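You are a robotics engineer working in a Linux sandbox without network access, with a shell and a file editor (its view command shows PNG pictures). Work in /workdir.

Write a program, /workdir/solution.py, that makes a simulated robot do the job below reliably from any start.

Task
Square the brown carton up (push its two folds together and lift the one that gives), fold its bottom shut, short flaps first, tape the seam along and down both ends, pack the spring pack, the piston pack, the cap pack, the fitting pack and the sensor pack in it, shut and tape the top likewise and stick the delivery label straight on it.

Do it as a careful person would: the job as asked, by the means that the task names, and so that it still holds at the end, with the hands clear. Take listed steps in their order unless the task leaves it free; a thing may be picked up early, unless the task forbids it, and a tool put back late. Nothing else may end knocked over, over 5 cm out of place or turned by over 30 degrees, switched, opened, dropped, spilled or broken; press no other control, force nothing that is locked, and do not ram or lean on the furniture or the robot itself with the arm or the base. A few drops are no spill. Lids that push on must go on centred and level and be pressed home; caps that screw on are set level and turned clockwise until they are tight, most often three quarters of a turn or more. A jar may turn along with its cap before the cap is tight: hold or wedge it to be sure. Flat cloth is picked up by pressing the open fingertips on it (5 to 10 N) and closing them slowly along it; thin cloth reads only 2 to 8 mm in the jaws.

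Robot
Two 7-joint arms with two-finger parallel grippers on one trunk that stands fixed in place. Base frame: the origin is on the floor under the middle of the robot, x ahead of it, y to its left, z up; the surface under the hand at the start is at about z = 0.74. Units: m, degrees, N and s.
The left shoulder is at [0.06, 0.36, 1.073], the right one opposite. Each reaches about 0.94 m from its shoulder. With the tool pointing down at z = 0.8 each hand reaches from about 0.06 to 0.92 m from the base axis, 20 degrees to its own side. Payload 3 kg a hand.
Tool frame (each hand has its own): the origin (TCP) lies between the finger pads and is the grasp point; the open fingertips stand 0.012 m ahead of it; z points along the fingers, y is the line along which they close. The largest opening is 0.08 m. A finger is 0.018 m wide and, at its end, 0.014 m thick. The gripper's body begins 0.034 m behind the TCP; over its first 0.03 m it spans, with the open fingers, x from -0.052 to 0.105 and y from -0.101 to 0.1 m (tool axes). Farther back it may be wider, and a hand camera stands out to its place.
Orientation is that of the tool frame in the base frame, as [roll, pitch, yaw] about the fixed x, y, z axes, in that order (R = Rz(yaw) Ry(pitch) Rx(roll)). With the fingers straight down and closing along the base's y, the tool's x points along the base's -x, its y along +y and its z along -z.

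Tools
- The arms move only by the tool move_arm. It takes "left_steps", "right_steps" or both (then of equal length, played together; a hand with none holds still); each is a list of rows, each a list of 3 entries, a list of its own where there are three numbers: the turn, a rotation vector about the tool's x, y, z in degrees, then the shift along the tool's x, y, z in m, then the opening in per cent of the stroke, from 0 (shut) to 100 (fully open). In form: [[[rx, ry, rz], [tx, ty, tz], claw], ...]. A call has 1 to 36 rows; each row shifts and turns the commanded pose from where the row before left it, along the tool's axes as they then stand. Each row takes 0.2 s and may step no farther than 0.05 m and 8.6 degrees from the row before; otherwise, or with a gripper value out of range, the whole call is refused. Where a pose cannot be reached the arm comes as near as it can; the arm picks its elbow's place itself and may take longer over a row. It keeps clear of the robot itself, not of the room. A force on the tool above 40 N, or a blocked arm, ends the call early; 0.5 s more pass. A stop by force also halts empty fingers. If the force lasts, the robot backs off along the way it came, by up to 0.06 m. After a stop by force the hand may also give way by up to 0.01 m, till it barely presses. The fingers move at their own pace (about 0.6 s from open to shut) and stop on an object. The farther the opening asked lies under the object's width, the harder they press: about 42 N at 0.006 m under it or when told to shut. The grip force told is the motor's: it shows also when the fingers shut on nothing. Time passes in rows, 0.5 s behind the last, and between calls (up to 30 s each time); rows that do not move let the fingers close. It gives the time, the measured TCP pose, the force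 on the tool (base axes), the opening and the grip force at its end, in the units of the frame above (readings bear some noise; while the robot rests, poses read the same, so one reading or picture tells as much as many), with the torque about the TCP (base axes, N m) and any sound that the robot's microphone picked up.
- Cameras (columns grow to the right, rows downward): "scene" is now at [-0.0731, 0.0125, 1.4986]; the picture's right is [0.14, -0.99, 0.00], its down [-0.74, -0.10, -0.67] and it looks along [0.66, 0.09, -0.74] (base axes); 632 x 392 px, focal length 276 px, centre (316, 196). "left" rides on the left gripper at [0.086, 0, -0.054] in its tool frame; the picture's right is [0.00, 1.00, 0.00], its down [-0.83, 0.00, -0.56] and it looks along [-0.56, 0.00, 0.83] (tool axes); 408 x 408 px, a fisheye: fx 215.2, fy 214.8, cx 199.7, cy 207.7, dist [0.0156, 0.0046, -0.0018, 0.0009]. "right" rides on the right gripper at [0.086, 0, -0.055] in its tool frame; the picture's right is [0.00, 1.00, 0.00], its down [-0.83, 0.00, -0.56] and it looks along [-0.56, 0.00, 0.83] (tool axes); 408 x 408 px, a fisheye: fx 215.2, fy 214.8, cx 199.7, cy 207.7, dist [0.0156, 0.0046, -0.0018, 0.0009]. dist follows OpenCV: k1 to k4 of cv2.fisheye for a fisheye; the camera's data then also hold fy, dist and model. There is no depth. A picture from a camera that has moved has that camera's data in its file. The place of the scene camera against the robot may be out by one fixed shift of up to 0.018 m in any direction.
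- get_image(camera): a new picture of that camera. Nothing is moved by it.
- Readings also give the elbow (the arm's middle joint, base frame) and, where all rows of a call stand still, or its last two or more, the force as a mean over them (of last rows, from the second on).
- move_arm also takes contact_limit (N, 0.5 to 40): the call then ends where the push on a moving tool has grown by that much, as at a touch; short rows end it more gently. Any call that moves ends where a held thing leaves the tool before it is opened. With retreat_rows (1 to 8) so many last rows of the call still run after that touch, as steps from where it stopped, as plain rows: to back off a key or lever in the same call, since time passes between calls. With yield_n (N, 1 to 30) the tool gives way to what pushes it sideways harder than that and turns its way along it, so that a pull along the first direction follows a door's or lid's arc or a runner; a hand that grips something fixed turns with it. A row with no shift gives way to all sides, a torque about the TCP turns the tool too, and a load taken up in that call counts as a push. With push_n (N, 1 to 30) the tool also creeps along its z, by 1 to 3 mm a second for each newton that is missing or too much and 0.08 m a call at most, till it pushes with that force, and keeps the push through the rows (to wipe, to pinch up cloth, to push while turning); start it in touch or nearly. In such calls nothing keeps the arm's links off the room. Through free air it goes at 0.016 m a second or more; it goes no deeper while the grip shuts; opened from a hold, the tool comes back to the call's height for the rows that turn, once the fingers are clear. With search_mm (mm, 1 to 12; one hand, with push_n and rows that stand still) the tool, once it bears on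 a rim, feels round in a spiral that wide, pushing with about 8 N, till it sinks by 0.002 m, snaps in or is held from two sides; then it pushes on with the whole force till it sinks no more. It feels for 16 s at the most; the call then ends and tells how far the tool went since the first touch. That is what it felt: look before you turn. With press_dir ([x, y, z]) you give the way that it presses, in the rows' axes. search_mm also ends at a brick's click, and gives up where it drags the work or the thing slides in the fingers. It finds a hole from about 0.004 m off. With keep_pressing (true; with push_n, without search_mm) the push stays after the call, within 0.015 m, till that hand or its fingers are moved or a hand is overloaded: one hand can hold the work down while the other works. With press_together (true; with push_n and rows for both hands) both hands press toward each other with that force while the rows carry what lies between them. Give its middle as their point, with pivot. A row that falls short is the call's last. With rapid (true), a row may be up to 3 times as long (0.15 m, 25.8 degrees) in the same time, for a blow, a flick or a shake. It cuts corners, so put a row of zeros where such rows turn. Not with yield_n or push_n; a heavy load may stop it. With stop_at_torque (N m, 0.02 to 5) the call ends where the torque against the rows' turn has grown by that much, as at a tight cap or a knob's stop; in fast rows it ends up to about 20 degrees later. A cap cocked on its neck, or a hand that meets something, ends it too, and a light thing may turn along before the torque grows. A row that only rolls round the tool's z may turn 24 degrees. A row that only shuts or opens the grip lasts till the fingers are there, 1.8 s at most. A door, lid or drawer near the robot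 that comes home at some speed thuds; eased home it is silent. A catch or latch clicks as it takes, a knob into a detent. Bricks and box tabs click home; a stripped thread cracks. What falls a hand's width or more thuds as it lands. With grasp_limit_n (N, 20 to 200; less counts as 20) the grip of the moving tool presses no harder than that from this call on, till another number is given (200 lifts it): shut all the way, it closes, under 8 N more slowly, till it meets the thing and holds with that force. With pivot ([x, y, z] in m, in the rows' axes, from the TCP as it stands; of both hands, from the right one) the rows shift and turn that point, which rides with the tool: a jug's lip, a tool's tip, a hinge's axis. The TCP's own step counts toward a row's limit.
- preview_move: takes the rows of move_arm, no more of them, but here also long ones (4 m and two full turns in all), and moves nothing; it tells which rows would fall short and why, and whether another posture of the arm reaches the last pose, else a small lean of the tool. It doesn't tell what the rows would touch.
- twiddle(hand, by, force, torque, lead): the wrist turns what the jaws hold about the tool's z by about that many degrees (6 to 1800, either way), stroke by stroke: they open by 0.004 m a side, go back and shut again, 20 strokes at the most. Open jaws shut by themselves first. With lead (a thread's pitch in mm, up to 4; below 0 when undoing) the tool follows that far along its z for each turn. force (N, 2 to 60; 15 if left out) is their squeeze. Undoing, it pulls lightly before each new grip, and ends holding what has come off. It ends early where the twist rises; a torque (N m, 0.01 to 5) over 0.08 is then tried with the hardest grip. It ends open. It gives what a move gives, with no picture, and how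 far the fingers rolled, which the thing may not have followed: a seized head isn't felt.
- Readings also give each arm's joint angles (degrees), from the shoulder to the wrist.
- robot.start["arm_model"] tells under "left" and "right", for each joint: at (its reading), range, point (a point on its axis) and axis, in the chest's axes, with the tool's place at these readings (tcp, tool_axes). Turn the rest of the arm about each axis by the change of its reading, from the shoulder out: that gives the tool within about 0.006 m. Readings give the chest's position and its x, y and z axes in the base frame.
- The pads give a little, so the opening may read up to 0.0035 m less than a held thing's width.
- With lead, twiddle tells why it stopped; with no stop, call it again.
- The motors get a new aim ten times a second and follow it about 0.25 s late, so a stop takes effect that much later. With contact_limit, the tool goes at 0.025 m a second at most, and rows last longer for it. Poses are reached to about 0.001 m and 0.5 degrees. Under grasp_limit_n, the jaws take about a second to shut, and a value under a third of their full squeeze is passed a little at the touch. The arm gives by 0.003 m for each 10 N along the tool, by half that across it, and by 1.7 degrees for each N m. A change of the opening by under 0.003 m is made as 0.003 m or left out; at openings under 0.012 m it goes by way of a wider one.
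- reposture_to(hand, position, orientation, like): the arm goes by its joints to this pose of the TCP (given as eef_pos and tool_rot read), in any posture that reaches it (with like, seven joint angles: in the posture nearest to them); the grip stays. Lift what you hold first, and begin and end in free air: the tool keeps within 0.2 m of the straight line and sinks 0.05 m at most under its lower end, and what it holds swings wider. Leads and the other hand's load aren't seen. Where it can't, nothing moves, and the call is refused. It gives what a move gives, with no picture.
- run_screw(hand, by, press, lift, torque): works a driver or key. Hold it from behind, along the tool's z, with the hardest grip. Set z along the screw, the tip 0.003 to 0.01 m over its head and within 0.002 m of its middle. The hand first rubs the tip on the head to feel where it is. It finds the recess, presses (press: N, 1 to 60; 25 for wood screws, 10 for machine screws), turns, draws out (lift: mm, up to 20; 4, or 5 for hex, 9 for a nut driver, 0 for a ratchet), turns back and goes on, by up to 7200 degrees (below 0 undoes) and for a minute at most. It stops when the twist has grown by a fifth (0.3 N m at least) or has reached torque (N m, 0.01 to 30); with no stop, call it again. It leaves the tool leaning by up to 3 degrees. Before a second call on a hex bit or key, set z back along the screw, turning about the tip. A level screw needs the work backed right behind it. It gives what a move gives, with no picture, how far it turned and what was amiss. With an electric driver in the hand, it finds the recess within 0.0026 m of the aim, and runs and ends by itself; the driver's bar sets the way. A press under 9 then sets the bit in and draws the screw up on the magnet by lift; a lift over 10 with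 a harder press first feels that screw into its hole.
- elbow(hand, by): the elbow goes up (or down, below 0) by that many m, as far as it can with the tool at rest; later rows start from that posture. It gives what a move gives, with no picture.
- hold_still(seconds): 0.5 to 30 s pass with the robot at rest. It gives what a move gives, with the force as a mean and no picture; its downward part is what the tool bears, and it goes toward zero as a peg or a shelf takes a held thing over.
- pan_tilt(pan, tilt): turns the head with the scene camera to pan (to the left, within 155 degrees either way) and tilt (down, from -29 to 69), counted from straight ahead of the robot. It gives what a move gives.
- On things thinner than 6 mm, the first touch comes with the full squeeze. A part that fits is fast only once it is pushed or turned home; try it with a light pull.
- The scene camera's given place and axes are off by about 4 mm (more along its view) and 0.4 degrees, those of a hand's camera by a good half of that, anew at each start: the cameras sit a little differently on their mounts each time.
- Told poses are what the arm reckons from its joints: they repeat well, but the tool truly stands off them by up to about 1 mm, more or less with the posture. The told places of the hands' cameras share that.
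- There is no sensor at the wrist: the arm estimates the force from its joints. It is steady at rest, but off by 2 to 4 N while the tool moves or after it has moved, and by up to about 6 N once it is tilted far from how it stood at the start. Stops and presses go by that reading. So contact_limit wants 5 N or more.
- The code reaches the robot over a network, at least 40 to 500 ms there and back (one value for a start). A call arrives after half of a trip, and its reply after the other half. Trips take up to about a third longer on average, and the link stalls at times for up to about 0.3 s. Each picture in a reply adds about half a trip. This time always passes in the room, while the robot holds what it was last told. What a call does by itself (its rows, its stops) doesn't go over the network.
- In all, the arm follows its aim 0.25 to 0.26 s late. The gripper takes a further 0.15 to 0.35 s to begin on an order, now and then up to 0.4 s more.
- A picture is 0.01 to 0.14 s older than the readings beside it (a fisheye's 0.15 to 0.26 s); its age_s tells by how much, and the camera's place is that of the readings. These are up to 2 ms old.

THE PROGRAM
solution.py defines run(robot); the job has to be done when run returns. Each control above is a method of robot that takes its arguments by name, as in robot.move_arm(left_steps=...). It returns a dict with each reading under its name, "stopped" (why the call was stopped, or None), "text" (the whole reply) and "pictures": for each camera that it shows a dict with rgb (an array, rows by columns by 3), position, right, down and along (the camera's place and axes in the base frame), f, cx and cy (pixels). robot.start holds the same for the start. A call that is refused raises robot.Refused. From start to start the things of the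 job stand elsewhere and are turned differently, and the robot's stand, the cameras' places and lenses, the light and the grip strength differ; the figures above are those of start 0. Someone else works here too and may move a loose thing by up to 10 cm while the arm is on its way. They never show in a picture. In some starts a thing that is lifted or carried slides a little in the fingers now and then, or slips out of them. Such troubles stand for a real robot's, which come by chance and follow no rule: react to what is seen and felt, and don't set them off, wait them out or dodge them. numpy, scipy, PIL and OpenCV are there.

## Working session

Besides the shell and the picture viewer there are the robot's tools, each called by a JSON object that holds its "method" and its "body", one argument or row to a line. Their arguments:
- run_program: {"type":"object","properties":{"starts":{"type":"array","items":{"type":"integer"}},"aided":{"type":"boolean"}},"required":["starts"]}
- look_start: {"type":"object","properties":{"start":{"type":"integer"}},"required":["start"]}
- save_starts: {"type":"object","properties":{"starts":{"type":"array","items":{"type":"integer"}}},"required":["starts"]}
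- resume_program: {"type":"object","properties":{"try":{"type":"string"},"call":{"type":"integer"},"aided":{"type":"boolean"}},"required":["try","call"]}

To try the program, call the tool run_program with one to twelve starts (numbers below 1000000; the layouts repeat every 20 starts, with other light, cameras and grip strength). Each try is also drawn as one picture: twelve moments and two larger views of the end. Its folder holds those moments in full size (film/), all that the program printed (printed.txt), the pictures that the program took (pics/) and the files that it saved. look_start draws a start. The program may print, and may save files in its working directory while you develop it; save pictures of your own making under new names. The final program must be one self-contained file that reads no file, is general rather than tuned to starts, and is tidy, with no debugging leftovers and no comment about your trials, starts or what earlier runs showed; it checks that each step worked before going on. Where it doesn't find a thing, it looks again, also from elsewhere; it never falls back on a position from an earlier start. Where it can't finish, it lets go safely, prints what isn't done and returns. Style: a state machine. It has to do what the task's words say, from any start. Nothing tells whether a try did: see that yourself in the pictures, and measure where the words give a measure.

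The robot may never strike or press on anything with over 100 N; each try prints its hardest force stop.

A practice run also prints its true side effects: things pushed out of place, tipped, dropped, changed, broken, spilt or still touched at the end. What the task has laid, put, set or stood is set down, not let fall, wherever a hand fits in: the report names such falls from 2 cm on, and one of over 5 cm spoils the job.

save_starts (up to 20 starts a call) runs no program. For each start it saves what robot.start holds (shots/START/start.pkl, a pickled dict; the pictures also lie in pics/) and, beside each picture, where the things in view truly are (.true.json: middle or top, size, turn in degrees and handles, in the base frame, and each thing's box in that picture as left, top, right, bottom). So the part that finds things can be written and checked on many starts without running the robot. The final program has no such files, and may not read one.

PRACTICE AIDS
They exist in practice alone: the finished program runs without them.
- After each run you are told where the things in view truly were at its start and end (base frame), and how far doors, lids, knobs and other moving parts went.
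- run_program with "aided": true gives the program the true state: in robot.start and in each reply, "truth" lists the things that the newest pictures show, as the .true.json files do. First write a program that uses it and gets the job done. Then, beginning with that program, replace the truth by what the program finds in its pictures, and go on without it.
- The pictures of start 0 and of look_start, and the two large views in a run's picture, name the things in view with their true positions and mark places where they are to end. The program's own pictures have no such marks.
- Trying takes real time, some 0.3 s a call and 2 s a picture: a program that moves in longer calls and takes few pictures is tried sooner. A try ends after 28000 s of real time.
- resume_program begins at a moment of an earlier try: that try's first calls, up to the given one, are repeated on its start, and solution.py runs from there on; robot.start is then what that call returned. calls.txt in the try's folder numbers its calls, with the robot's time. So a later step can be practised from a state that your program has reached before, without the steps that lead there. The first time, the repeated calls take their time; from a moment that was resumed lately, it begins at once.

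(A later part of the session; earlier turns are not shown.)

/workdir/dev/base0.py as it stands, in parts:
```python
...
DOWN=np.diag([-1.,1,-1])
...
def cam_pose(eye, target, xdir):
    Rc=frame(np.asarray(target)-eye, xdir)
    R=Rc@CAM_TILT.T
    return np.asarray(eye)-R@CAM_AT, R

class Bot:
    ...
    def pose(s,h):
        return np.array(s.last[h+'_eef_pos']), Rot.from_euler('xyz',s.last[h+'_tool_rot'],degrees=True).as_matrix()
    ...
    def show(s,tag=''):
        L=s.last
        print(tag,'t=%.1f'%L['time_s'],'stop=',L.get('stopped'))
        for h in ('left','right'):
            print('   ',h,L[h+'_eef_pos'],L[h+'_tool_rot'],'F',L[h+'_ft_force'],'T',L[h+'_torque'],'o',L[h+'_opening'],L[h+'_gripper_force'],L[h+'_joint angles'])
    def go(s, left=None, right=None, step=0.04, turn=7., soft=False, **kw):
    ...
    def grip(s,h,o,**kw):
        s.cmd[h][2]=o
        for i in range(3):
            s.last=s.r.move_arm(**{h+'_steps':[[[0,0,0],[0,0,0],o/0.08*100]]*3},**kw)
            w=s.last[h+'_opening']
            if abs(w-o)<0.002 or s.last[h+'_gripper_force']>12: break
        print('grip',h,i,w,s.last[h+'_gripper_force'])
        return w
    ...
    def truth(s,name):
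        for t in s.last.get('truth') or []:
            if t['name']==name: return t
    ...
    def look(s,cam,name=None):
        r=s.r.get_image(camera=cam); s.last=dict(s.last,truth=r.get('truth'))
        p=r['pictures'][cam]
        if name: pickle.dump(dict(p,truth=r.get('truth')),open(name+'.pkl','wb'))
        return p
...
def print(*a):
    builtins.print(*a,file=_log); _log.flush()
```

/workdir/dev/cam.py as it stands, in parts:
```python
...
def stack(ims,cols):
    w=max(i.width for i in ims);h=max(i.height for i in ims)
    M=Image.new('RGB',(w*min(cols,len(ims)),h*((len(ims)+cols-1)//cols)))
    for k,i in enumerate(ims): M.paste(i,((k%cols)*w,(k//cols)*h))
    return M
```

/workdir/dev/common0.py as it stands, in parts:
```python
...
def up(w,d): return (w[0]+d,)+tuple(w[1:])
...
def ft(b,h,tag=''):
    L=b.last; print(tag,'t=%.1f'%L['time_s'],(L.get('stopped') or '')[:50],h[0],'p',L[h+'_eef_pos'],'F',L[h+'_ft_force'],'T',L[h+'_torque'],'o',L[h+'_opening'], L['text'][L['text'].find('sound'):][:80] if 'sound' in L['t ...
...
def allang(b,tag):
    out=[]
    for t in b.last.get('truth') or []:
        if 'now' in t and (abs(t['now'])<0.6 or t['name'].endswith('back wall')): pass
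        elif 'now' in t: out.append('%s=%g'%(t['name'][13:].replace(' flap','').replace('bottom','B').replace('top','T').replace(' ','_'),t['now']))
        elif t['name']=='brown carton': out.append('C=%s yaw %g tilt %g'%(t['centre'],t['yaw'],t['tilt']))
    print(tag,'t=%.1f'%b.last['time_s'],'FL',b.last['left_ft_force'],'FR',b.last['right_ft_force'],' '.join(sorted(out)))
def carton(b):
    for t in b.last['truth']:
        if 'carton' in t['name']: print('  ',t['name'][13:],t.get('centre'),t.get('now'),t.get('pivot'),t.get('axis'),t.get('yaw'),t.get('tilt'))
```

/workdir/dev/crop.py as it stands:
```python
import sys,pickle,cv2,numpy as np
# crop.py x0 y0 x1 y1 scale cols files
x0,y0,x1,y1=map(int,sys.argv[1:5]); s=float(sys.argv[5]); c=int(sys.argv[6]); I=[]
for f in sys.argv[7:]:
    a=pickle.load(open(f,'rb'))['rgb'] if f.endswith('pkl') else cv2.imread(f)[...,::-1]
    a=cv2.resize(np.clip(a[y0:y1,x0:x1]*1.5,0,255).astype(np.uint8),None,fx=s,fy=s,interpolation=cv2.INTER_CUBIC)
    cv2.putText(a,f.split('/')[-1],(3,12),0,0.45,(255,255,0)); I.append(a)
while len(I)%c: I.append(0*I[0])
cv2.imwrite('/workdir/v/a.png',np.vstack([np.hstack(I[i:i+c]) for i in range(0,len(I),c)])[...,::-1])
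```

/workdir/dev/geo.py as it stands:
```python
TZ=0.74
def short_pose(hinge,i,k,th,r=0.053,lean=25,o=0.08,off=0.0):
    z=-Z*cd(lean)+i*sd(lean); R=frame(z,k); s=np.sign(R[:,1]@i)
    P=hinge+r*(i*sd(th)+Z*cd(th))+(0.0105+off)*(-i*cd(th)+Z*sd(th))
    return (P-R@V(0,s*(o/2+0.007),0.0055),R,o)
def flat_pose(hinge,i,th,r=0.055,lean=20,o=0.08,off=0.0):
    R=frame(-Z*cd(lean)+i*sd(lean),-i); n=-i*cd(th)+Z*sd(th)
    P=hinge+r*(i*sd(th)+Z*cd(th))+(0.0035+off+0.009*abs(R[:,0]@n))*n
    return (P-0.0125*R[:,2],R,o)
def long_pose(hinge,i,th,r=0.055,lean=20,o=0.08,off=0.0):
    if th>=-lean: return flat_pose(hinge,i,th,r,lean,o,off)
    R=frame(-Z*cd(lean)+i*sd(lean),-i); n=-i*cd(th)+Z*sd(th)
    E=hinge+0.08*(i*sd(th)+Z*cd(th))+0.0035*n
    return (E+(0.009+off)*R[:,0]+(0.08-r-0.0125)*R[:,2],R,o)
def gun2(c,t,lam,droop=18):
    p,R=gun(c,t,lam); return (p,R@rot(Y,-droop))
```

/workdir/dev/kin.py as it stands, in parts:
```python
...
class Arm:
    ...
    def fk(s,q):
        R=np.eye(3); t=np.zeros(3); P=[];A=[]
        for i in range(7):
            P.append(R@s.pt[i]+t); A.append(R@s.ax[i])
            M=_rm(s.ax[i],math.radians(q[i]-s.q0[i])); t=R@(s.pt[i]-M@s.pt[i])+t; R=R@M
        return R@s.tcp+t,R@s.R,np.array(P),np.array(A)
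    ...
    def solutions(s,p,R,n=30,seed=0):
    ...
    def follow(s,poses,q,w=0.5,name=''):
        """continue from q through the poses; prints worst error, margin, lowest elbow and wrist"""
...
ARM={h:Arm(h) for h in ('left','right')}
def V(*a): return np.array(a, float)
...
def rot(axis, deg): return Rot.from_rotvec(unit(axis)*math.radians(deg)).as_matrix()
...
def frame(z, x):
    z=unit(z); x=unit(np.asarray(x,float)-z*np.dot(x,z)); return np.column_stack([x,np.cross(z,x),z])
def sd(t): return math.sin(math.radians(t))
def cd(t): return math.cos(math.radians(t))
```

{"method": "resume_program", "body": {
  "try": "040_start13",
  "call": 198,
  "aided": true
}}

```text
start 13: the program ran to its end; ended at 372 s after 23 calls; force stops 1, the hardest at 43 N; side effects: sp carton is still touched; sp carton back is still touched; picture: runs/043_start13/film.png
truly, at the start (base frame, m): brown carton middle [0.536, -0.172, 0.742], turned -85.0 degrees; spring pack middle [0.488, 0.286, 0.756], turned 34.0 degrees; brown carton inside top [0.492, -0.176, 0.823], turned -85.0 degrees; piston pack middle [0.543, 0.091, 0.755], turned 63.0 degrees; cap pack middle [0.629, 0.245, 0.761], turned 54.0 degrees; fitting pack middle [0.634, 0.141, 0.755], turned 30.0 degrees; sensor pack middle [0.735, 0.003, 0.758], turned -82.0 degrees; delivery label middle [0.75, 0.157, 0.815], turned -95.0 degrees; brown carton left wall middle [0.532, -0.132, 0.748], turned to 2.0 degrees (shut 90.0, open 0.0); brown carton left bottom flap middle [0.445, -0.141, 0.748], turned to 0.0 degrees (shut 90.0, open 0.0); brown carton front bottom flap middle [0.445, -0.181, 0.742], turned to 0.0 degrees (shut 90.0, open 0.0); brown carton left top flap middle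 [0.62, -0.124, 0.748], turned to 0.0 degrees (shut 90.0, open 0.0); brown carton back wall middle [0.552, -0.331, 0.751], turned to 178.0 degrees (shut 90.0, open 0.0); brown carton back bottom flap middle [0.461, -0.34, 0.751], turned to 0.0 degrees (shut 90.0, open 0.0); brown carton front top flap middle [0.627, -0.163, 0.742], turned to 0.0 degrees (shut 90.0, open 0.0); label feeder middle [0.775, 0.155, 0.777], turned -95.0 degrees
truly, at the end (base frame, m): brown carton middle [0.627, -0.233, 0.792], turned -174.0 degrees; spring pack middle [0.488, 0.286, 0.756], turned 34.0 degrees; piston pack middle [0.58, 0.36, 0.755], turned 0.0 degrees; cap pack middle [0.629, 0.245, 0.761], turned 54.0 degrees; fitting pack middle [0.634, 0.141, 0.755], turned 30.0 degrees; sensor pack middle [0.735, 0.003, 0.758], turned -82.0 degrees; brown carton front top flap middle [0.627, -0.232, 0.884], turned to 1.3 degrees (shut 90.0, open 0.0); brown carton back top flap middle [0.611, -0.071, 0.884], turned to 1.2 degrees (shut 90.0, open 0.0); brown carton back wall middle [0.611, -0.07, 0.792], turned to 90.1 degrees (shut 90.0, open 0.0); brown carton left bottom flap middle [0.7, -0.144, 0.745], turned to 89.7 degrees (shut 90.0, open 0.0); brown carton left top flap middle [0.74, -0.14, 0.88], turned to 0.0 degrees (shut 90.0, open 0.0); brown carton left wall middle [0.74, -0.14, 0.792], turned to 89.9 degrees (shut 90.0, open 0.0); brown carton right top flap middle [0.498, -0.164, 0.88], turned to -0.0 degrees (shut 90.0, open 0.0); brown carton right wall middle [0.498, -0.164, 0.792], turned to 89.9 degrees (shut 90.0, open 0.0); label feeder middle [0.775, 0.155, 0.777], turned -95.0 degrees; red tape gun middle [0.643, -0.528, 0.769], turned 5.0 degrees
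truly, parts that move: brown carton left wall turns from 90 (shut) to 0 (open) degrees: 2 at the start, 2 to 89.9 on the way, 89.9 at the end; brown carton left bottom flap turns from 90 (shut) to 0 (open) degrees: 0 at the start, 0 to 89.9 on the way, 89.7 at the end; brown carton front bottom flap turns from 90 (shut) to 0 (open) degrees: 0 at the start, 0 to 90.2 on the way, 90 at the end; brown carton left top flap turns from 90 (shut) to 0 (open) degrees: 0 at the start, 0 to 0 on the way, 0 at the end; brown carton back wall turns from 90 (shut) to 0 (open) degrees: 178 at the start, 90.1 to 178 on the way, 90.1 at the end; brown carton back bottom flap turns from 90 (shut) to 0 (open) degrees: 0 at the start, 0 to 90.2 on the way, 90.1 at the end; brown carton front top flap turns from 90 (shut) to 0 (open) degrees: 0 at the start, 0 to 7 on the way, 1.3 at the end; brown carton back top flap turns from 90 (shut) to 0 (open) degrees: 1.1 at the start, 0.5 to 6.2 on the way, 1.2 at the end
```

```bash
cd /workdir; d=$(./last); cat $d/log.txt | cut -c1-250; rm v/a.png; python3 dev/crop.py 180 40 560 330 1.0 4 $d/s?.pkl; tail -1 $d/calls.txt
```

```text
squeeze t=351.2 L [0.6677, -0.0403, 0.8657] [-3.7, 18.7, 6.2] R [0.686, -0.233, 0.8655] [4.9, -17.8, 0.6] back wall [0.67, -0.055, 0.871] [0.0, 0.0, 1.0]
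lift1 t=352.6 L [0.6674, -0.0403, 0.8938] [-2.9, 17.4, 1.1] R [0.6854, -0.2333, 0.8943] [5.7, -14.8, -1.2] back wall [0.669, -0.055, 0.9] [0.0, 0.0, 1.0]
lift t=354.1 L [0.6131, -0.0547, 0.9487] [-1.6, 18.6, 1.3] R [0.6313, -0.2478, 0.9487] [5.7, -18.5, -3.1] back wall [0.615, -0.07, 0.955] [0.0, 0.0, 1.0]
roll -150 t=356.1 L [0.6131, -0.055, 0.9499] [-1.6, 21.6, 2.2] R [0.6308, -0.2474, 0.9492] [5.8, -17.1, -1.0] back wall [0.619, -0.069, 0.955] [0.5, 0.04, 0.87]
roll -120 t=358.1 L [0.614, -0.0552, 0.9497] [-2.9, 19.5, 4.2] R [0.6303, -0.2468, 0.9488] [2.4, -17.2, -2.8] back wall [0.622, -0.069, 0.953] [0.86, 0.07, 0.5]
roll -90 t=360.1 L [0.6141, -0.0556, 0.9487] [-0.8, 21.0, 1.4] R [0.63, -0.2468, 0.9484] [4.3, -19.1, -1.0] back wall [0.623, -0.069, 0.948] [1.0, 0.08, 0.0]
roll -45 t=362.5 L [0.6144, -0.0556, 0.9489] [-1.0, 19.3, 1.8] R [0.6306, -0.2467, 0.9482] [1.8, -17.8, -2.3] back wall [0.62, -0.069, 0.943] [0.7, 0.06, -0.71]
roll 0 t=364.9 L [0.6137, -0.0538, 0.9484] [-0.7, 20.3, 2.5] R [0.63, -0.2477, 0.9492] [2.2, -17.8, -0.4] back wall [0.614, -0.069, 0.939] [0.0, 0.0, -1.0]
low t=366.7 L [0.6141, -0.054, 0.8485] [-1.1, 20.6, 2.4] R [0.6301, -0.2473, 0.8491] [3.2, -18.6, -0.6] back wall [0.615, -0.069, 0.839] [0.0, 0.0, -1.0]
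beta 15 t=367.5 L [0.6138, -0.0539, 0.8484] [-0.3, 18.4, 0.2] R [0.6302, -0.2484, 0.8488] [4.2, -18.5, -0.7] back wall [0.614, -0.07, 0.837] [0.0, 0.0, -1.0]
beta 20 t=368.4 L [0.6136, -0.0543, 0.8501] [-0.3, 16.6, 2.0] R [0.6302, -0.247, 0.8504] [1.7, -15.3, 1.1] back wall [0.613, -0.069, 0.792] [0.0, 0.0, -1.0]
beta 25 t=369.2 L [0.6139, -0.0539, 0.8498] [-0.5, 16.0, 3.0] R [0.6304, -0.2478, 0.8512] [2.0, -13.1, 1.3] back wall [0.613, -0.069, 0.792] [0.0, 0.0, -1.0]
beta 30 t=370.0 L [0.614, -0.0533, 0.8495] [-0.6, 14.9, 2.7] R [0.63, -0.2476, 0.8517] [1.4, -15.0, 1.4] back wall [0.613, -0.069, 0.792] [0.0, 0.0, -1.0]
STOP t=371.3 stop= stopped in row 4 (left hand): the force on the tool passed its limit at 43 N (the readings are from after the stop); the commanded pose is now the measured one
    left [0.6158, -0.0535, 0.8409] [-179.8, -60.7, -84.8] F [1.8, 1.3, 0.7] T [0.11, 0.24, -0.2] o 0.08 0.1 [-14.5, 56.5, 53.3, 106.5, 64.9, 16.0, 46.6]
    right [0.6327, -0.2512, 0.8411] [179.4, -60.2, 95.9] F [1.9, -2.7, 1.4] T [-0.32, 0.0, 0.35] o 0.08 0.0 [-14.5, 36.8, 11.5, 110.4, 59.8, 65.7, 37.5]
STOP t=371.3 stopped in row 4 (left hand): the force on the tool passed i FL [1.8, 1.3, 0.7] FR [1.9, -2.7, 1.4] C=[0.628, -0.234, 0.792] yaw -175 tilt 90 back_T=1.2 front_B=90 front_T=1.3 left_B=89.7 left_wall=89.9
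Traceback (most recent call last):
  File "solution.py", line 116, in run
    try: main(robot)
         ~~~~^^^^^^^
  File "solution.py", line 176, in main
    b.go(**both(C3,0,g,30),step=0.01); st(b,'down','s6'); b.show()
    ~~~~^^^^^^^^^^^^^^^^^^^^^^^^^^^^^
  File "solution.py", line 63, in go
    s.show('STOP'); s.angles('STOP'); s.look('scene','sstop'); raise RuntimeError(s.last['stopped'])
                                                               ^^^^^^^^^^^^^^^^^^^^^^^^^^^^^^^^^^^^^
RuntimeError: stopped in row 4 (left hand): the force on the tool passed its limit at 43 N (the readings are from after the stop); the commanded pose is now the measured one

real 69.00424671173096
221 371.4 s get_image
```

View /workdir/v/a.png

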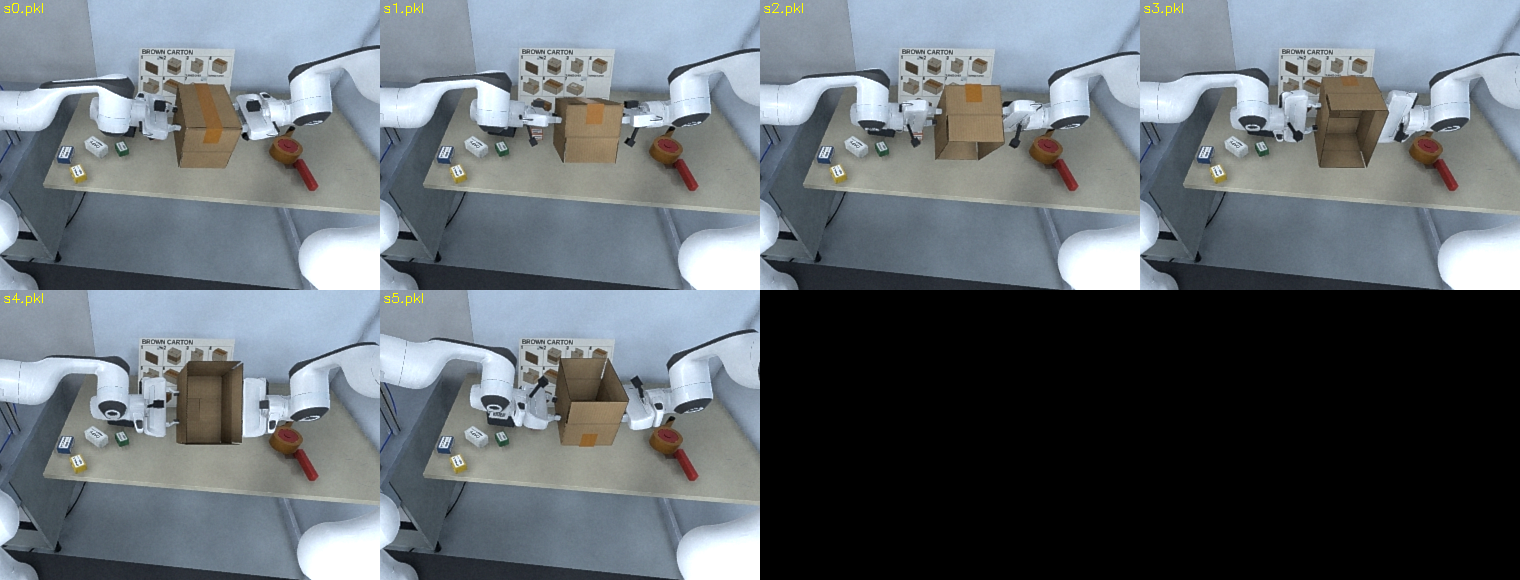

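```bash
cd /workdir
cat > dev/coll.py <<'E'
from kin import *
def boxpts(x,y,z,d=0.008):
    g=[np.linspace(a,b,max(2,int(np.ceil((b-a)/d))+1)) for a,b in (x,y,z)]
    P=np.stack(np.meshgrid(*g,indexing='ij'),-1).reshape(-1,3)
    m=np.zeros(len(P),bool)
    for i,(a,b) in enumerate((x,y,z)): m|=np.isclose(P[:,i],a)|np.isclose(P[:,i],b)
    return P[m]
PARTS=dict(body=np.vstack([boxpts((-.019,.019),(-.101,.101),(-.1,-.034)),boxpts((-.032,.032),(-.06,.06),(-.105,-.065))]),
 block=boxpts((-.052,-.028),(-.017,.017),(-.078,-.042)),cam=np.vstack([boxpts((.078,.107),(-.014,.014),(-.077,-.047)),boxpts((.02,.08),(-.008,.008),(-.09,-.07))]))
def seg(a,b,n=6): return a+np.linspace(0,1,n)[:,None]*(b-a)
def parts(h,q,o):
    p,R,P,A=ARM[h].fk(q); out={k:(v@R.T+p,0) for k,v in PARTS.items()}
    f=np.vstack([boxpts((-.009,.009),(o/2,o/2+.013),(-.005,.0125)),boxpts((-.009,.009),(o/2,o/2+.025),(-.034,-.018))])
    out['fing']=(np.vstack([f,f*[1,-1,1]])@R.T+p,0)
    an=np.linspace(0,2*np.pi,24); ring=np.array([[.044*np.cos(t),.044*np.sin(t),z] for t in an for z in np.arange(-.17,-.1,.013)])
    out['l7']=(ring@R.T+p,0)
    j7=p-.207*R[:,2]; j6=P[5]+A[5]*((j7-P[5])@A[5])
    out['l6']=(np.vstack([seg(j7+.01*R[:,2],j7-.02*R[:,2]),seg(j7,j6),seg(j6-.04*A[5],j6+.04*A[5])]),.052)
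    out['l5']=(seg(j6,P[3],10),.06)
    return out
def rect(o,u,v,ur,vr): return (o,u,v,ur,vr)
def drect(P,r):
    o,u,v,ur,vr=r; Q=P-o; a=Q@u; b=Q@v; n=Q@np.cross(u,v)
    return np.sqrt((a-np.clip(a,*ur))**2+(b-np.clip(b,*vr))**2+n**2)
def panels(C,a,long=-46,short=0):
    w=np.cross(Z,a); out={}
    for s,n in ((1,'L'),(-1,'R')):
        out['wall'+n]=rect(C+s*.0818*w,a,Z,(-.12,.12),(0,.104))
        out['flap'+n]=rect(C+s*.0818*w+.104*Z,a,Z*cd(long)-s*w*sd(long),(-.12,.12),(0,.08))
    for s,n in ((1,'F'),(-1,'N')):
        out['wall'+n]=rect(C+s*.1218*a,w,Z,(-.08,.08),(0,.1))
        out['flap'+n]=rect(C+s*.1218*a+.1*Z,w,Z*cd(short)-s*a*sd(short),(-.08,.08),(0,.08))
    return out
def clear(h,q,o,pan,n=3):
    res=[]
    for k,(P,r) in parts(h,q,o).items():
        for m,rc in pan.items(): res.append((round((drect(P,rc).min()-r-.0018)*1000),k+'-'+m))
    return sorted(res)[:n]
E
cat > /tmp/k2.py <<'E'
import sys; sys.path.insert(0,'dev')
from coll import *
A=ARM['left']; C=V(.62,-.15,.74); a=V(cd(5),sd(5),0); w=np.cross(Z,a); pan=panels(C,a)
def place(s,lat,z,beta,gam,wd=.045,hh=.032,depth=.011):
    R0=frame(-Z*cd(beta)-w*sd(beta),-w); M=rot(w,-gam); sg=np.sign(gam)
    # low edge of the pack at (s,lat,z)
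    tcp=sg*wd/2*a+(hh-depth+.0125*cd(beta))*Z+.0125*sd(beta)*w
    return C+s*a+lat*w+z*Z+M@tcp, M@R0
q0=A.solutions(*place(0,-.02,.15,25,0),n=8)[0]; print(np.round(q0))
for gam,ss in ((0,(0,)),(20,(.02,)),(28,(.035,)),(-20,(-.02,)),(-28,(-.035,))):
  for beta in (20,25,30,35):
    best=None
    for s in ss:
      for lat in np.arange(-.06,0,.005):
        p,R=place(s,lat,.012,beta,gam); q,e,m,_=A.follow([(p,R)],q0)
        c=clear('left',q,.05,pan,4)
        c2=[x for x in clear('left',q,.05,pan,60) if not x[1].startswith('body')][0]
        if best is None or c2[0]>best[0]: best=(c2[0],s,round(lat,3),c,round(e,3),int(m),np.round(q).astype(int))
    print(gam,beta,*best[1:])
E
python3 /tmp/k2.py
```

```text
[-96. -66. 112.  82.  88.  69.  97.]
0 20 0 -0.015 [(4, 'cam-flapR'), (4, 'l5-flapN'), (8, 'l6-flapN'), (14, 'cam-wallR')] 0.0 21 [-100  -77  119   76   91   62   97]
0 25 0 -0.01 [(0, 'l5-flapN'), (4, 'l6-flapL'), (5, 'block-wallL'), (6, 'l6-flapN')] 0.0 23 [-100  -75  120   80   96   61   91]
0 30 0 -0.02 [(-5, 'l5-flapN'), (-5, 'l6-flapL'), (0, 'l6-flapN'), (8, 'l7-flapL')] 0.0 24 [-101  -75  122   80  101   59   87]
0 35 0 -0.04 [(-11, 'l5-flapN'), (-10, 'l6-flapL'), (-10, 'l6-flapN'), (14, 'l7-flapL')] 0.0 24 [-102  -75  124   78  106   58   85]
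20 20 0.02 -0.01 [(-38, 'l5-flapN'), (-36, 'l6-flapN'), (-6, 'l6-flapL'), (4, 'body-flapF')] 0.0 18 [-95 -81 118  80  95  42  90]
20 25 0.02 -0.005 [(-39, 'l5-flapN'), (-35, 'l6-flapN'), (-16, 'l6-flapL'), (0, 'block-wallL')] 0.0 20 [-95 -78 120  82 103  41  81]
20 30 0.02 -0.005 [(-39, 'l5-flapN'), (-34, 'l6-flapN'), (-23, 'l6-flapL'), (-2, 'block-wallL')] 0.0 22 [-96 -77 122  84 110  41  73]
20 35 0.02 -0.005 [(-36, 'l5-flapN'), (-30, 'l6-flapL'), (-29, 'l6-flapN'), (-2, 'body-flapL')] 0.0 23 [-98 -75 123  85 116  43  66]
28 20 0.035 -0.005 [(-52, 'l5-flapN'), (-46, 'l6-flapN'), (-19, 'l6-flapL'), (3, 'body-flapF')] 0.0 16 [-94 -82 118  81  99  34  86]
28 25 0.035 -0.005 [(-54, 'l5-flapN'), (-47, 'l6-flapN'), (-23, 'l6-flapL'), (0, 'block-wallL')] 0.0 18 [-95 -80 120  82 107  33  76]
28 30 0.035 -0.005 [(-55, 'l5-flapN'), (-50, 'l6-flapN'), (-27, 'l6-flapL'), (-2, 'block-wallL')] 0.0 20 [-96 -79 122  82 115  34  67]
28 35 0.035 -0.005 [(-52, 'l5-flapN'), (-45, 'l6-flapN'), (-31, 'l6-flapL'), (-2, 'body-flapL')] 0.0 22 [-97 -77 124  83 122  36  58]
-20 20 -0.02 -0.01 [(4, 'body-flapN'), (5, 'cam-flapR'), (9, 'body-wallN'), (10, 'block-flapL')] 0.0 15 [-107  -76  121   70   89   82  104]
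-20 25 -0.02 -0.015 [(3, 'body-flapN'), (6, 'body-wallN'), (10, 'block-flapL'), (10, 'block-wallL')] 0.0 18 [-107  -74  122   73   93   79  101]
-20 30 -0.02 -0.03 [(2, 'body-flapN'), (3, 'body-wallN'), (9, 'l6-flapL'), (12, 'cam-flapR')] 0.0 19 [-107  -74  124   74   97   77   99]
-20 35 -0.02 -0.06 [(0, 'body-flapN'), (0, 'body-wallN'), (1, 'cam-flapR'), (2, 'l6-flapL')] 0.0 19 [-108  -75  126   70  102   74  100]
-28 20 -0.035 -0.005 [(3, 'body-flapN'), (5, 'block-flapL'), (5, 'block-wallL'), (5, 'cam-flapR')] 0.0 12 [-111  -76  123   67   89   89  106]
-28 25 -0.035 -0.015 [(2, 'body-flapN'), (8, 'cam-flapR'), (10, 'block-flapL'), (10, 'block-wallL')] 0.0 14 [-111  -75  124   69   93   86  105]
-28 30 -0.035 -0.03 [(0, 'body-flapN'), (6, 'l6-flapL'), (7, 'cam-flapR'), (13, 'body-wallN')] 0.0 15 [-110  -74  126   70   97   84  103]
-28 35 -0.035 -0.06 [(-3, 'l6-flapL'), (-1, 'body-flapN'), (-1, 'cam-flapR'), (10, 'body-wallN')] 0.0 14 [-111  -76  128   67  101   80  104]
```

```bash
cd /workdir; cat > dev/ex18.py <<'E'
def main(robot):
    b=Bot(robot); b.cmd['left'][2]=b.cmd['right'][2]=0.08
    a=V(cd(5.5),sd(5.5),0); w=np.cross(Z,a); C=V(0.6195,-0.152,0.844)
    (pl,Rl),(pr,Rr)=b.pose('left'),b.pose('right')
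    b.go(left=[(pl+0.05*w+0.01*Z,Rl),(pl+0.08*w+0.2*Z,Rl)],right=[(pr-0.05*w+0.01*Z,Rr),(pr-0.08*w+0.2*Z,Rr)])
    def pinch(s,th,o=None,r=0.060,C=C):
        H=C+s*0.08*w+s*0.034*a; d=Z*cd(th)-s*w*sd(th); n=s*w*cd(th)+Z*sd(th)
        return (H+r*d+0.00175*n,frame(-d,-a),o)
    b.go(left=[up(pinch(1,0,0.04),0.07*Z+0.1*w),up(pinch(1,0,0.04),0.06*Z)],right=[up(pinch(-1,0,0.04),0.07*Z-0.1*w),up(pinch(-1,0,0.04),0.06*Z)]); b.look('scene'); b.show()
    b.go(left=pinch(1,0),right=pinch(-1,0),step=0.02); allang(b,'in')
    b.go(left=[pinch(1,0,0)]*4,right=[pinch(-1,0,0)]*4,grasp_limit_n=60); allang(b,'grip'); b.show()
    def both(ths,lift): return dict(left=[pinch(1,t,C=C+l*Z) for t,l in zip(ths,lift)],right=[pinch(-1,t,C=C+l*Z) for t,l in zip(ths,lift)])
    ts=np.arange(-5,-91,-5); b.go(**both(ts,np.interp(-ts,[30,80],[0,0.08]))); b.look('scene','s0'); allang(b,'splayed'); b.show()
    ts=np.arange(-85,-44,5); b.go(**both(ts,np.interp(-ts,[50,85],[0.0,0.08]))); allang(b,'back')
    b.go(left=[pinch(1,-45,0.03)]*4,right=[pinch(-1,-45,0.03)]*4); allang(b,'open')
    b.go(left=pinch(1,-45,0.03,0.16),right=pinch(-1,-45,0.03,0.16))
    b.go(left=(V(0.55,0.2,1.02),DOWN,0.08),right=(V(0.55,-0.45,1.05),DOWN,0.08)); b.look('scene','s1'); allang(b,'free'); carton(b)
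E
cat dev/base0.py dev/common0.py dev/geo.py dev/ex18.py > solution.py
```

```text
(no output)
```

{"method": "resume_program", "body": {
  "try": "043_start13",
  "call": 221,
  "aided": true
}}

```text
start 13: the program ran to its end; ended at 394 s after 12 calls; force stops 1, the hardest at 43 N; side effects: none; picture: runs/044_start13/film.png
truly, at the start (base frame, m): brown carton middle [0.536, -0.172, 0.742], turned -85.0 degrees; spring pack middle [0.488, 0.286, 0.756], turned 34.0 degrees; brown carton inside top [0.492, -0.176, 0.823], turned -85.0 degrees; piston pack middle [0.543, 0.091, 0.755], turned 63.0 degrees; cap pack middle [0.629, 0.245, 0.761], turned 54.0 degrees; fitting pack middle [0.634, 0.141, 0.755], turned 30.0 degrees; sensor pack middle [0.735, 0.003, 0.758], turned -82.0 degrees; delivery label middle [0.75, 0.157, 0.815], turned -95.0 degrees; brown carton left wall middle [0.532, -0.132, 0.748], turned to 2.0 degrees (shut 90.0, open 0.0); brown carton left bottom flap middle [0.445, -0.141, 0.748], turned to 0.0 degrees (shut 90.0, open 0.0); brown carton front bottom flap middle [0.445, -0.181, 0.742], turned to 0.0 degrees (shut 90.0, open 0.0); brown carton left top flap middle [0.62, -0.124, 0.748], turned to 0.0 degrees (shut 90.0, open 0.0); brown carton back wall middle [0.552, -0.331, 0.751], turned to 178.0 degrees (shut 90.0, open 0.0); brown carton back bottom flap middle [0.461, -0.34, 0.751], turned to 0.0 degrees (shut 90.0, open 0.0); brown carton front top flap middle [0.627, -0.163, 0.742], turned to 0.0 degrees (shut 90.0, open 0.0); label feeder middle [0.775, 0.155, 0.777], turned -95.0 degrees
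truly, at the end (base frame, m): brown carton middle [0.627, -0.232, 0.792], turned -174.0 degrees; spring pack middle [0.488, 0.286, 0.756], turned 34.0 degrees; brown carton inside top [0.619, -0.151, 0.748], turned -174.0 degrees; piston pack middle [0.58, 0.36, 0.755], turned 0.0 degrees; cap pack middle [0.629, 0.245, 0.761], turned 54.0 degrees; fitting pack middle [0.634, 0.141, 0.755], turned 30.0 degrees; sensor pack middle [0.735, 0.003, 0.758], turned -82.0 degrees; delivery label middle [0.75, 0.157, 0.815], turned -95.0 degrees; brown carton front top flap middle [0.629, -0.259, 0.874], turned to -41.2 degrees (shut 90.0, open 0.0); brown carton back top flap middle [0.608, -0.042, 0.873], turned to -42.4 degrees (shut 90.0, open 0.0); red tape gun middle [0.643, -0.528, 0.769], turned 5.0 degrees; label feeder middle [0.775, 0.155, 0.777], turned -95.0 degrees; brown carton right top flap middle [0.498, -0.162, 0.88], turned to -0.0 degrees (shut 90.0, open 0.0); brown carton back wall middle [0.611, -0.069, 0.792], turned to 90.1 degrees (shut 90.0, open 0.0); brown carton right wall middle [0.498, -0.162, 0.792], turned to 89.9 degrees (shut 90.0, open 0.0); brown carton left top flap middle [0.74, -0.139, 0.88], turned to 0.0 degrees (shut 90.0, open 0.0)
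truly, parts that move: brown carton left wall turns from 90 (shut) to 0 (open) degrees: 2 at the start, 2 to 89.9 on the way, 89.9 at the end; brown carton left bottom flap turns from 90 (shut) to 0 (open) degrees: 0 at the start, 0 to 89.9 on the way, 89.7 at the end; brown carton front bottom flap turns from 90 (shut) to 0 (open) degrees: 0 at the start, 0 to 90.2 on the way, 90 at the end; brown carton left top flap turns from 90 (shut) to 0 (open) degrees: 0 at the start, 0 to 0 on the way, 0 at the end; brown carton back wall turns from 90 (shut) to 0 (open) degrees: 178 at the start, 90.1 to 178 on the way, 90.1 at the end; brown carton back bottom flap turns from 90 (shut) to 0 (open) degrees: 0 at the start, 0 to 90.2 on the way, 90 at the end; brown carton front top flap turns from 90 (shut) to 0 (open) degrees: 0 at the start, -82.1 to 7 on the way, -41.2 at the end; brown carton back top flap turns from 90 (shut) to 0 (open) degrees: 1.1 at the start, -84.4 to 6.2 on the way, -42.4 at the end
```

```bash
cd /workdir; d=$(./last); cat $d/log.txt | cut -c1-250; rm v/a.png; python3 dev/crop.py 180 40 560 330 1.3 4 $d/s?.pkl; tail -1 $d/calls.txt
```

```text
 t=377.7 stop= None
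    left [0.6457, -0.068, 0.9626] [179.6, -0.3, -174.4] F [0.9, 2.6, 0.4] T [-0.14, 0.15, -0.22] o 0.04 0.1 [11.5, 43.3, 34.5, 78.1, -25.2, 66.8, 54.4]
    right [0.5938, -0.2355, 0.9632] [-179.7, -0.1, -174.4] F [1.3, -0.5, -1.0] T [-0.08, 0.12, 0.0] o 0.04 0.1 [-2.1, 8.2, 15.5, 125.5, -3.3, 46.8, 9.9]
in t=379.3 FL [0.2, 0.9, -0.3] FR [-0.9, 0.0, 0.0] C=[0.627, -0.233, 0.792] yaw -175 tilt 90 back_T=1.2 front_B=90 front_T=1.3 left_B=89.7 left_wall=89.9 right_wall=89.9
grip t=381.2 FL [0.3, 2.0, -1.2] FR [-0.9, -0.9, -0.5] C=[0.627, -0.233, 0.792] yaw -174 tilt 90 back_T=0.8 front_B=90 left_B=89.7 left_wall=89.9 right_wall=89.9
 t=381.2 stop= None
    left [0.645, -0.0678, 0.903] [179.6, -0.2, -174.5] F [0.3, 2.0, -1.2] T [-0.01, 0.13, -0.16] o 0.0032 22.0 [12.5, 46.9, 32.3, 80.6, -26.8, 60.6, 55.4]
    right [0.5937, -0.2361, 0.9033] [-179.8, -0.2, -174.4] F [-0.9, -0.9, -0.5] T [-0.14, -0.09, 0.09] o 0.0032 21.8 [-1.3, 14.5, 14.4, 127.4, -6.0, 38.9, 11.8]
splayed t=385.4 FL [1.8, 6.4, 2.6] FR [1.1, -6.0, 0.8] C=[0.628, -0.233, 0.863] yaw -175 tilt 90 back_B=90 back_T=-84.4 front_B=90 front_T=-82.1 left_B=89.7 left_wall=89.9 right_wall=89.9
 t=385.4 stop= None
    left [0.6411, -0.0075, 0.9219] [-90.5, 0.0, -174.7] F [1.8, 6.4, 2.6] T [0.8, 0.23, 0.0] o 0.0045 22.1 [-44.8, 97.9, 79.6, 113.9, 9.8, 15.4, -22.1]
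    right [0.5993, -0.2959, 0.9221] [90.6, -0.2, -174.7] F [1.1, -6.0, 0.8] T [-1.03, -0.11, 0.86] o 0.0048 22.1 [-42.8, 41.2, 30.2, 111.5, 58.9, 87.1, -53.5]
back t=388.0 FL [0.4, 5.2, 6.3] FR [0.9, -5.7, 1.1] C=[0.627, -0.234, 0.792] yaw -174 tilt 90 back_B=90 back_T=-45.4 front_B=90 front_T=-44.7 left_B=89.7 left_wall=89.9 right_wall=89.9
open t=389.9 FL [1.0, 0.6, 1.6] FR [1.1, -1.7, -0.4] C=[0.627, -0.232, 0.792] yaw -174 tilt 90 back_B=90 back_T=-42.4 front_B=90 front_T=-41.2 left_B=89.7 left_wall=89.9 right_wall=89.9
free t=394.1 FL [0.0, 2.8, 0.5] FR [0.4, -1.0, -1.1] C=[0.627, -0.232, 0.792] yaw -174 tilt 90 back_T=-42.4 front_B=90 front_T=-41.2 right_wall=89.9
    [0.627, -0.232, 0.792] None None None -174.0 90
   front top flap [0.629, -0.259, 0.874] -41.2 [0.627, -0.232, 0.843] [-1.0, -0.1, 0.0] None None
   back top flap [0.608, -0.042, 0.873] -42.4 [0.611, -0.069, 0.843] [1.0, 0.1, 0.0] None None
   right top flap [0.498, -0.162, 0.88] -0.0 [0.498, -0.162, 0.839] [-0.1, 1.0, 0.0] None None
   back wall [0.611, -0.069, 0.792] 90.1 [0.492, -0.083, 0.792] [0.0, 0.0, -1.0] None None
   right wall [0.498, -0.162, 0.792] 89.9 [0.507, -0.242, 0.792] [0.0, 0.0, -1.0] None None
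   left top flap [0.74, -0.139, 0.88] 0.0 [0.74, -0.139, 0.839] [0.1, -1.0, 0.0] None None
   front bottom flap [0.623, -0.191, 0.742] 90.0 [0.627, -0.232, 0.742] [1.0, 0.1, 0.0] None None
real 47.60777187347412
233 394.2 s get_image
```

View /workdir/v/a.png

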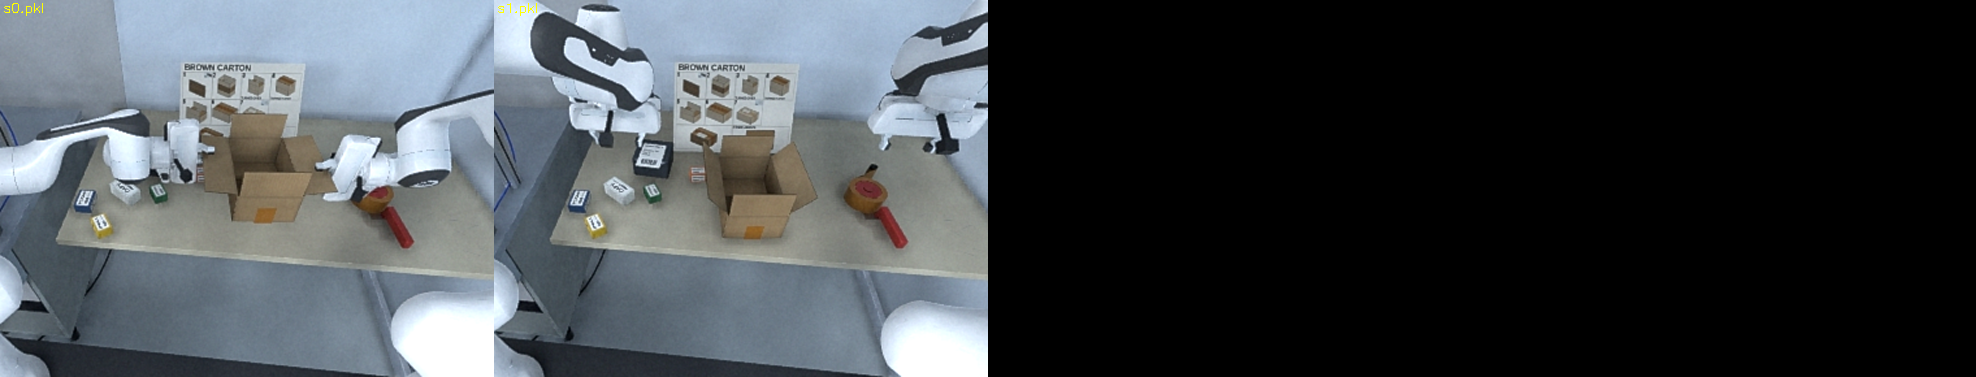

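```bash
cd /workdir
cat > dev/ex19.py <<'E'
PACKS=[('spring pack',0.045,0.032),('piston pack',0.05,0.03),('cap pack',0.046,0.042),('fitting pack',0.042,0.03),('sensor pack',0.04,0.036)]
def main(robot):
    b=Bot(robot); b.look('scene')
    a=V(cd(5.5),sd(5.5),0); w=np.cross(Z,a); C=V(0.619,-0.151,0.0); be=22
    pos={'spring pack':(.488,.286,34),'piston pack':(.58,.36,0),'cap pack':(.629,.245,54),'fitting pack':(.634,.141,30),'sensor pack':(.735,.003,-82)}
    def put(s,gam,floor,wd,h,lat=-0.015,o=0.0):
        R=rot(w,-gam)@frame(-Z*cd(be)-w*sd(be),-w)
        return (C+s*a+lat*w+Z*(floor+0.004+(h-0.003)*cd(gam)+wd/2*abs(sd(gam))),R,o)
    plans=[[(-0.031,-28,0.80),(-0.031,-28,0.76),(-0.042,-28,0.747)],
           [(0,0,0.80),(0.01,0,0.785),(0.01,0,0.747),(-0.029,-18,0.747)],
           [(0,0,0.80),(0.015,0,0.785),(0.015,0,0.744)],
           [(0,0,0.82),(0.015,0,0.80),(0.015,0,0.786)],
           [(-0.017,-15,0.83),(-0.027,-15,0.815),(-0.027,-15,0.777)]]
    for k,((n,wd,h),plan) in enumerate(zip(PACKS,plans)):
        x,y,yaw=pos[n]; e=-V(cd(yaw),sd(yaw),0)
        if n=='sensor pack': e=-e
        R=frame(-Z*cd(be)+e*sd(be),e); p=V(x,y,0.74+h-0.003)
        if n=='sensor pack': R=frame(-Z*cd(8)+e*sd(8),e)
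        b.go(left=[(V(x,y,1.02),R,0.08),(p+0.04*Z,R)]); b.go(left=(p,R),step=0.015)
        b.grip('left',0,grasp_limit_n=25)
        W=[put(*q,wd,h) for q in plan]
        b.go(left=[(p+0.03*Z,R),(V(x,y,1.0),R),(W[0][0]*V(1,1,0)+Z,W[0][1])]); b.go(left=W[0]); ft(b,'left',n+' over')
        b.go(left=W[1:],step=0.01); ft(b,'left',n+' down'); b.look('scene','s%d'%k); print('    ',b.last['left_joint angles'],b.truth(n),b.truth('brown carton inside'))
        b.grip('left',wd+0.01)
        b.go(left=[up(W[-1][:2],0.02*Z),up(W[0][:2],0.02*Z),(W[0][0]*V(1,1,0)+1.02*Z,W[0][1])],step=0.025); allang(b,'out')
    b.go(left=cam_pose(C+V(0,0,1.05)-0.05*a,C+0.75*Z,-a)); b.look('left','s5')
    for t in b.last['truth']:
        if t['name'].endswith('pack'): d=V(*t['centre'])-C; print(t['name'],round(d@a,3),round(d@w,3),t['centre'][2],t['yaw'],t['tilt'],t['foot_top_z'])
    b.go(left=(V(0.55,0.2,1.05),DOWN,0.08)); b.look('scene','s6')
E
cat dev/base0.py dev/common0.py dev/geo.py dev/ex19.py > solution.py
```

```text
(no output)
```

{"method": "resume_program", "body": {
  "try": "044_start13",
  "call": 233,
  "aided": true
}}

```text
start 13: the program ran to its end; ended at 443 s after 22 calls; force stops 1, the hardest at 40 N; side effects: none; picture: runs/045_start13/film.png
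truly, at the start (base frame, m): brown carton middle [0.536, -0.172, 0.742], turned -85.0 degrees; spring pack middle [0.488, 0.286, 0.756], turned 34.0 degrees; brown carton inside top [0.492, -0.176, 0.823], turned -85.0 degrees; piston pack middle [0.543, 0.091, 0.755], turned 63.0 degrees; cap pack middle [0.629, 0.245, 0.761], turned 54.0 degrees; fitting pack middle [0.634, 0.141, 0.755], turned 30.0 degrees; sensor pack middle [0.735, 0.003, 0.758], turned -82.0 degrees; delivery label middle [0.75, 0.157, 0.815], turned -95.0 degrees; brown carton left wall middle [0.532, -0.132, 0.748], turned to 2.0 degrees (shut 90.0, open 0.0); brown carton left bottom flap middle [0.445, -0.141, 0.748], turned to 0.0 degrees (shut 90.0, open 0.0); brown carton front bottom flap middle [0.445, -0.181, 0.742], turned to 0.0 degrees (shut 90.0, open 0.0); brown carton left top flap middle [0.62, -0.124, 0.748], turned to 0.0 degrees (shut 90.0, open 0.0); brown carton back wall middle [0.552, -0.331, 0.751], turned to 178.0 degrees (shut 90.0, open 0.0); brown carton back bottom flap middle [0.461, -0.34, 0.751], turned to 0.0 degrees (shut 90.0, open 0.0); brown carton front top flap middle [0.627, -0.163, 0.742], turned to 0.0 degrees (shut 90.0, open 0.0); label feeder middle [0.775, 0.155, 0.777], turned -95.0 degrees
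truly, at the end (base frame, m): brown carton middle [0.627, -0.232, 0.792], turned -174.0 degrees; spring pack middle [0.534, -0.177, 0.763], turned 98.0 degrees; brown carton inside top [0.619, -0.151, 0.748], turned -174.0 degrees; piston pack middle [0.583, -0.171, 0.762], turned 98.0 degrees; cap pack middle [0.629, 0.245, 0.761], turned 54.0 degrees; fitting pack middle [0.634, 0.141, 0.755], turned 30.0 degrees; sensor pack middle [0.735, 0.003, 0.758], turned -82.0 degrees; delivery label middle [0.75, 0.157, 0.815], turned -95.0 degrees; label feeder middle [0.775, 0.155, 0.777], turned -95.0 degrees; brown carton front top flap middle [0.629, -0.259, 0.874], turned to -41.1 degrees (shut 90.0, open 0.0); brown carton back top flap middle [0.608, -0.042, 0.873], turned to -42.3 degrees (shut 90.0, open 0.0); red tape gun middle [0.643, -0.528, 0.769], turned 5.0 degrees; brown carton back wall middle [0.611, -0.069, 0.792], turned to 90.1 degrees (shut 90.0, open 0.0); brown carton right top flap middle [0.497, -0.162, 0.88], turned to -0.0 degrees (shut 90.0, open 0.0); brown carton back bottom flap middle [0.615, -0.11, 0.742], turned to 90.0 degrees (shut 90.0, open 0.0); brown carton right wall middle [0.497, -0.162, 0.792], turned to 89.9 degrees (shut 90.0, open 0.0)
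truly, parts that move: brown carton left wall turns from 90 (shut) to 0 (open) degrees: 2 at the start, 2 to 89.9 on the way, 89.9 at the end; brown carton left bottom flap turns from 90 (shut) to 0 (open) degrees: 0 at the start, 0 to 89.7 on the way, 89.7 at the end; brown carton front bottom flap turns from 90 (shut) to 0 (open) degrees: 0 at the start, 0 to 0 on the way, 0 at the end; brown carton left top flap turns from 90 (shut) to 0 (open) degrees: 0 at the start, 0 to 0 on the way, 0 at the end; brown carton back wall turns from 90 (shut) to 0 (open) degrees: 178 at the start, 90.1 to 178 on the way, 90.1 at the end; brown carton back bottom flap turns from 90 (shut) to 0 (open) degrees: 0 at the start, 0 to 90 on the way, 90 at the end; brown carton front top flap turns from 90 (shut) to 0 (open) degrees: 0 at the start, -82.1 to 1.3 on the way, -41.1 at the end; brown carton back top flap turns from 90 (shut) to 0 (open) degrees: 1.2 at the start, -84.4 to 1.2 on the way, -42.3 at the end
```

```bash
cd /workdir; d=$(./last); cat $d/log.txt | sed "s/'size[^]]*\], //g; s/'box[^]]*\]//g; s/'name': //g" | cut -c1-330; rm v/a.png; python3 dev/crop.py 120 20 480 330 1.1 4 $d/s?.pkl; tail -1 $d/calls.txt
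```

```text
grip left 0 0.0442 21.3
spring pack over t=407.3  l p [0.5882, -0.1698, 0.8415] F [-0.2, 2.0, 0.6] T [-0.22, 0.28, 0.07] o 0.0442 
spring pack down t=409.3  l p [0.5782, -0.1705, 0.7882] F [0.8, 2.2, -0.1] T [-0.12, 0.32, -0.04] o 0.0442 
     [59.5, 66.9, -35.3, 66.1, 72.0, 76.0, 108.4] None None
grip left 0 0.055 0.1
out t=413.9 FL [0.0, 2.1, 1.1] FR [1.4, 1.6, 0.5] C=[0.627, -0.232, 0.792] yaw -174 tilt 90 back_B=90 back_T=-42.3 front_T=-41.2 left_B=89.7 left_wall=89.9 right_wall=89.9
grip left 0 0.0499 22.0
piston pack over t=429.7  l p [0.619, -0.1667, 0.8334] F [0.7, 0.2, 0.1] T [0.05, 0.24, -0.19] o 0.0499 
piston pack down t=432.3  l p [0.59, -0.1695, 0.7869] F [0.0, 0.8, 0.4] T [-0.12, 0.28, -0.23] o 0.0499 
     [69.6, 70.0, -48.5, 71.3, 82.0, 72.3, 102.7] None None
grip left 0 0.0598 0.1
out t=436.9 FL [0.1, 0.0, 1.2] FR [2.0, -0.2, -1.2] C=[0.627, -0.232, 0.792] yaw -174 tilt 90 back_T=-42.3 front_T=-41.1 left_B=89.7 left_wall=89.9 right_wall=89.9
STOP t=442.3 stop= stopped in row 3 (left hand): the force on the tool passed its limit at 40 N (the readings are from after the stop); the commanded pose is now the measured one
    left [0.629, 0.2446, 0.7862] [-179.8, -21.9, -126.3] F [2.2, 0.4, 1.0] T [-0.14, 0.26, -0.13] o 0.0797 0.0 [53.9, 55.2, -53.8, 105.8, 67.5, 71.8, 20.3]
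    right [0.551, -0.4491, 1.05] [179.8, -0.3, -179.9] F [-0.4, 0.9, -1.2] T [-0.28, 0.0, 0.12] o 0.0797 0.2 [-29.8, -7.1, 19.0, 129.6, 2.9, 57.5, -12.6]
STOP t=442.3 stopped in row 3 (left hand): the force on the tool passed i FL [2.2, 0.4, 1.0] FR [-0.4, 0.9, -1.2] C=[0.627, -0.232, 0.792] yaw -174 tilt 90 back_T=-42.3 front_T=-41.1 left_B=89.7 left_wall=89.9 right_wall=89.9
Traceback (most recent call last):
  File "solution.py", line 116, in run
    try: main(robot)
         ~~~~^^^^^^^
  File "solution.py", line 167, in main
    b.go(left=[(V(x,y,1.02),R,0.08),(p+0.04*Z,R)]); b.go(left=(p,R),step=0.015)
                                                    ~~~~^^^^^^^^^^^^^^^^^^^^^^^
  File "solution.py", line 63, in go
    s.show('STOP'); s.angles('STOP'); s.look('scene','sstop'); raise RuntimeError(s.last['stopped'])
                                                               ^^^^^^^^^^^^^^^^^^^^^^^^^^^^^^^^^^^^^
RuntimeError: stopped in row 3 (left hand): the force on the tool passed its limit at 40 N (the readings are from after the stop); the commanded pose is now the measured one

real 66.32598090171814
255 442.5 s get_image
```

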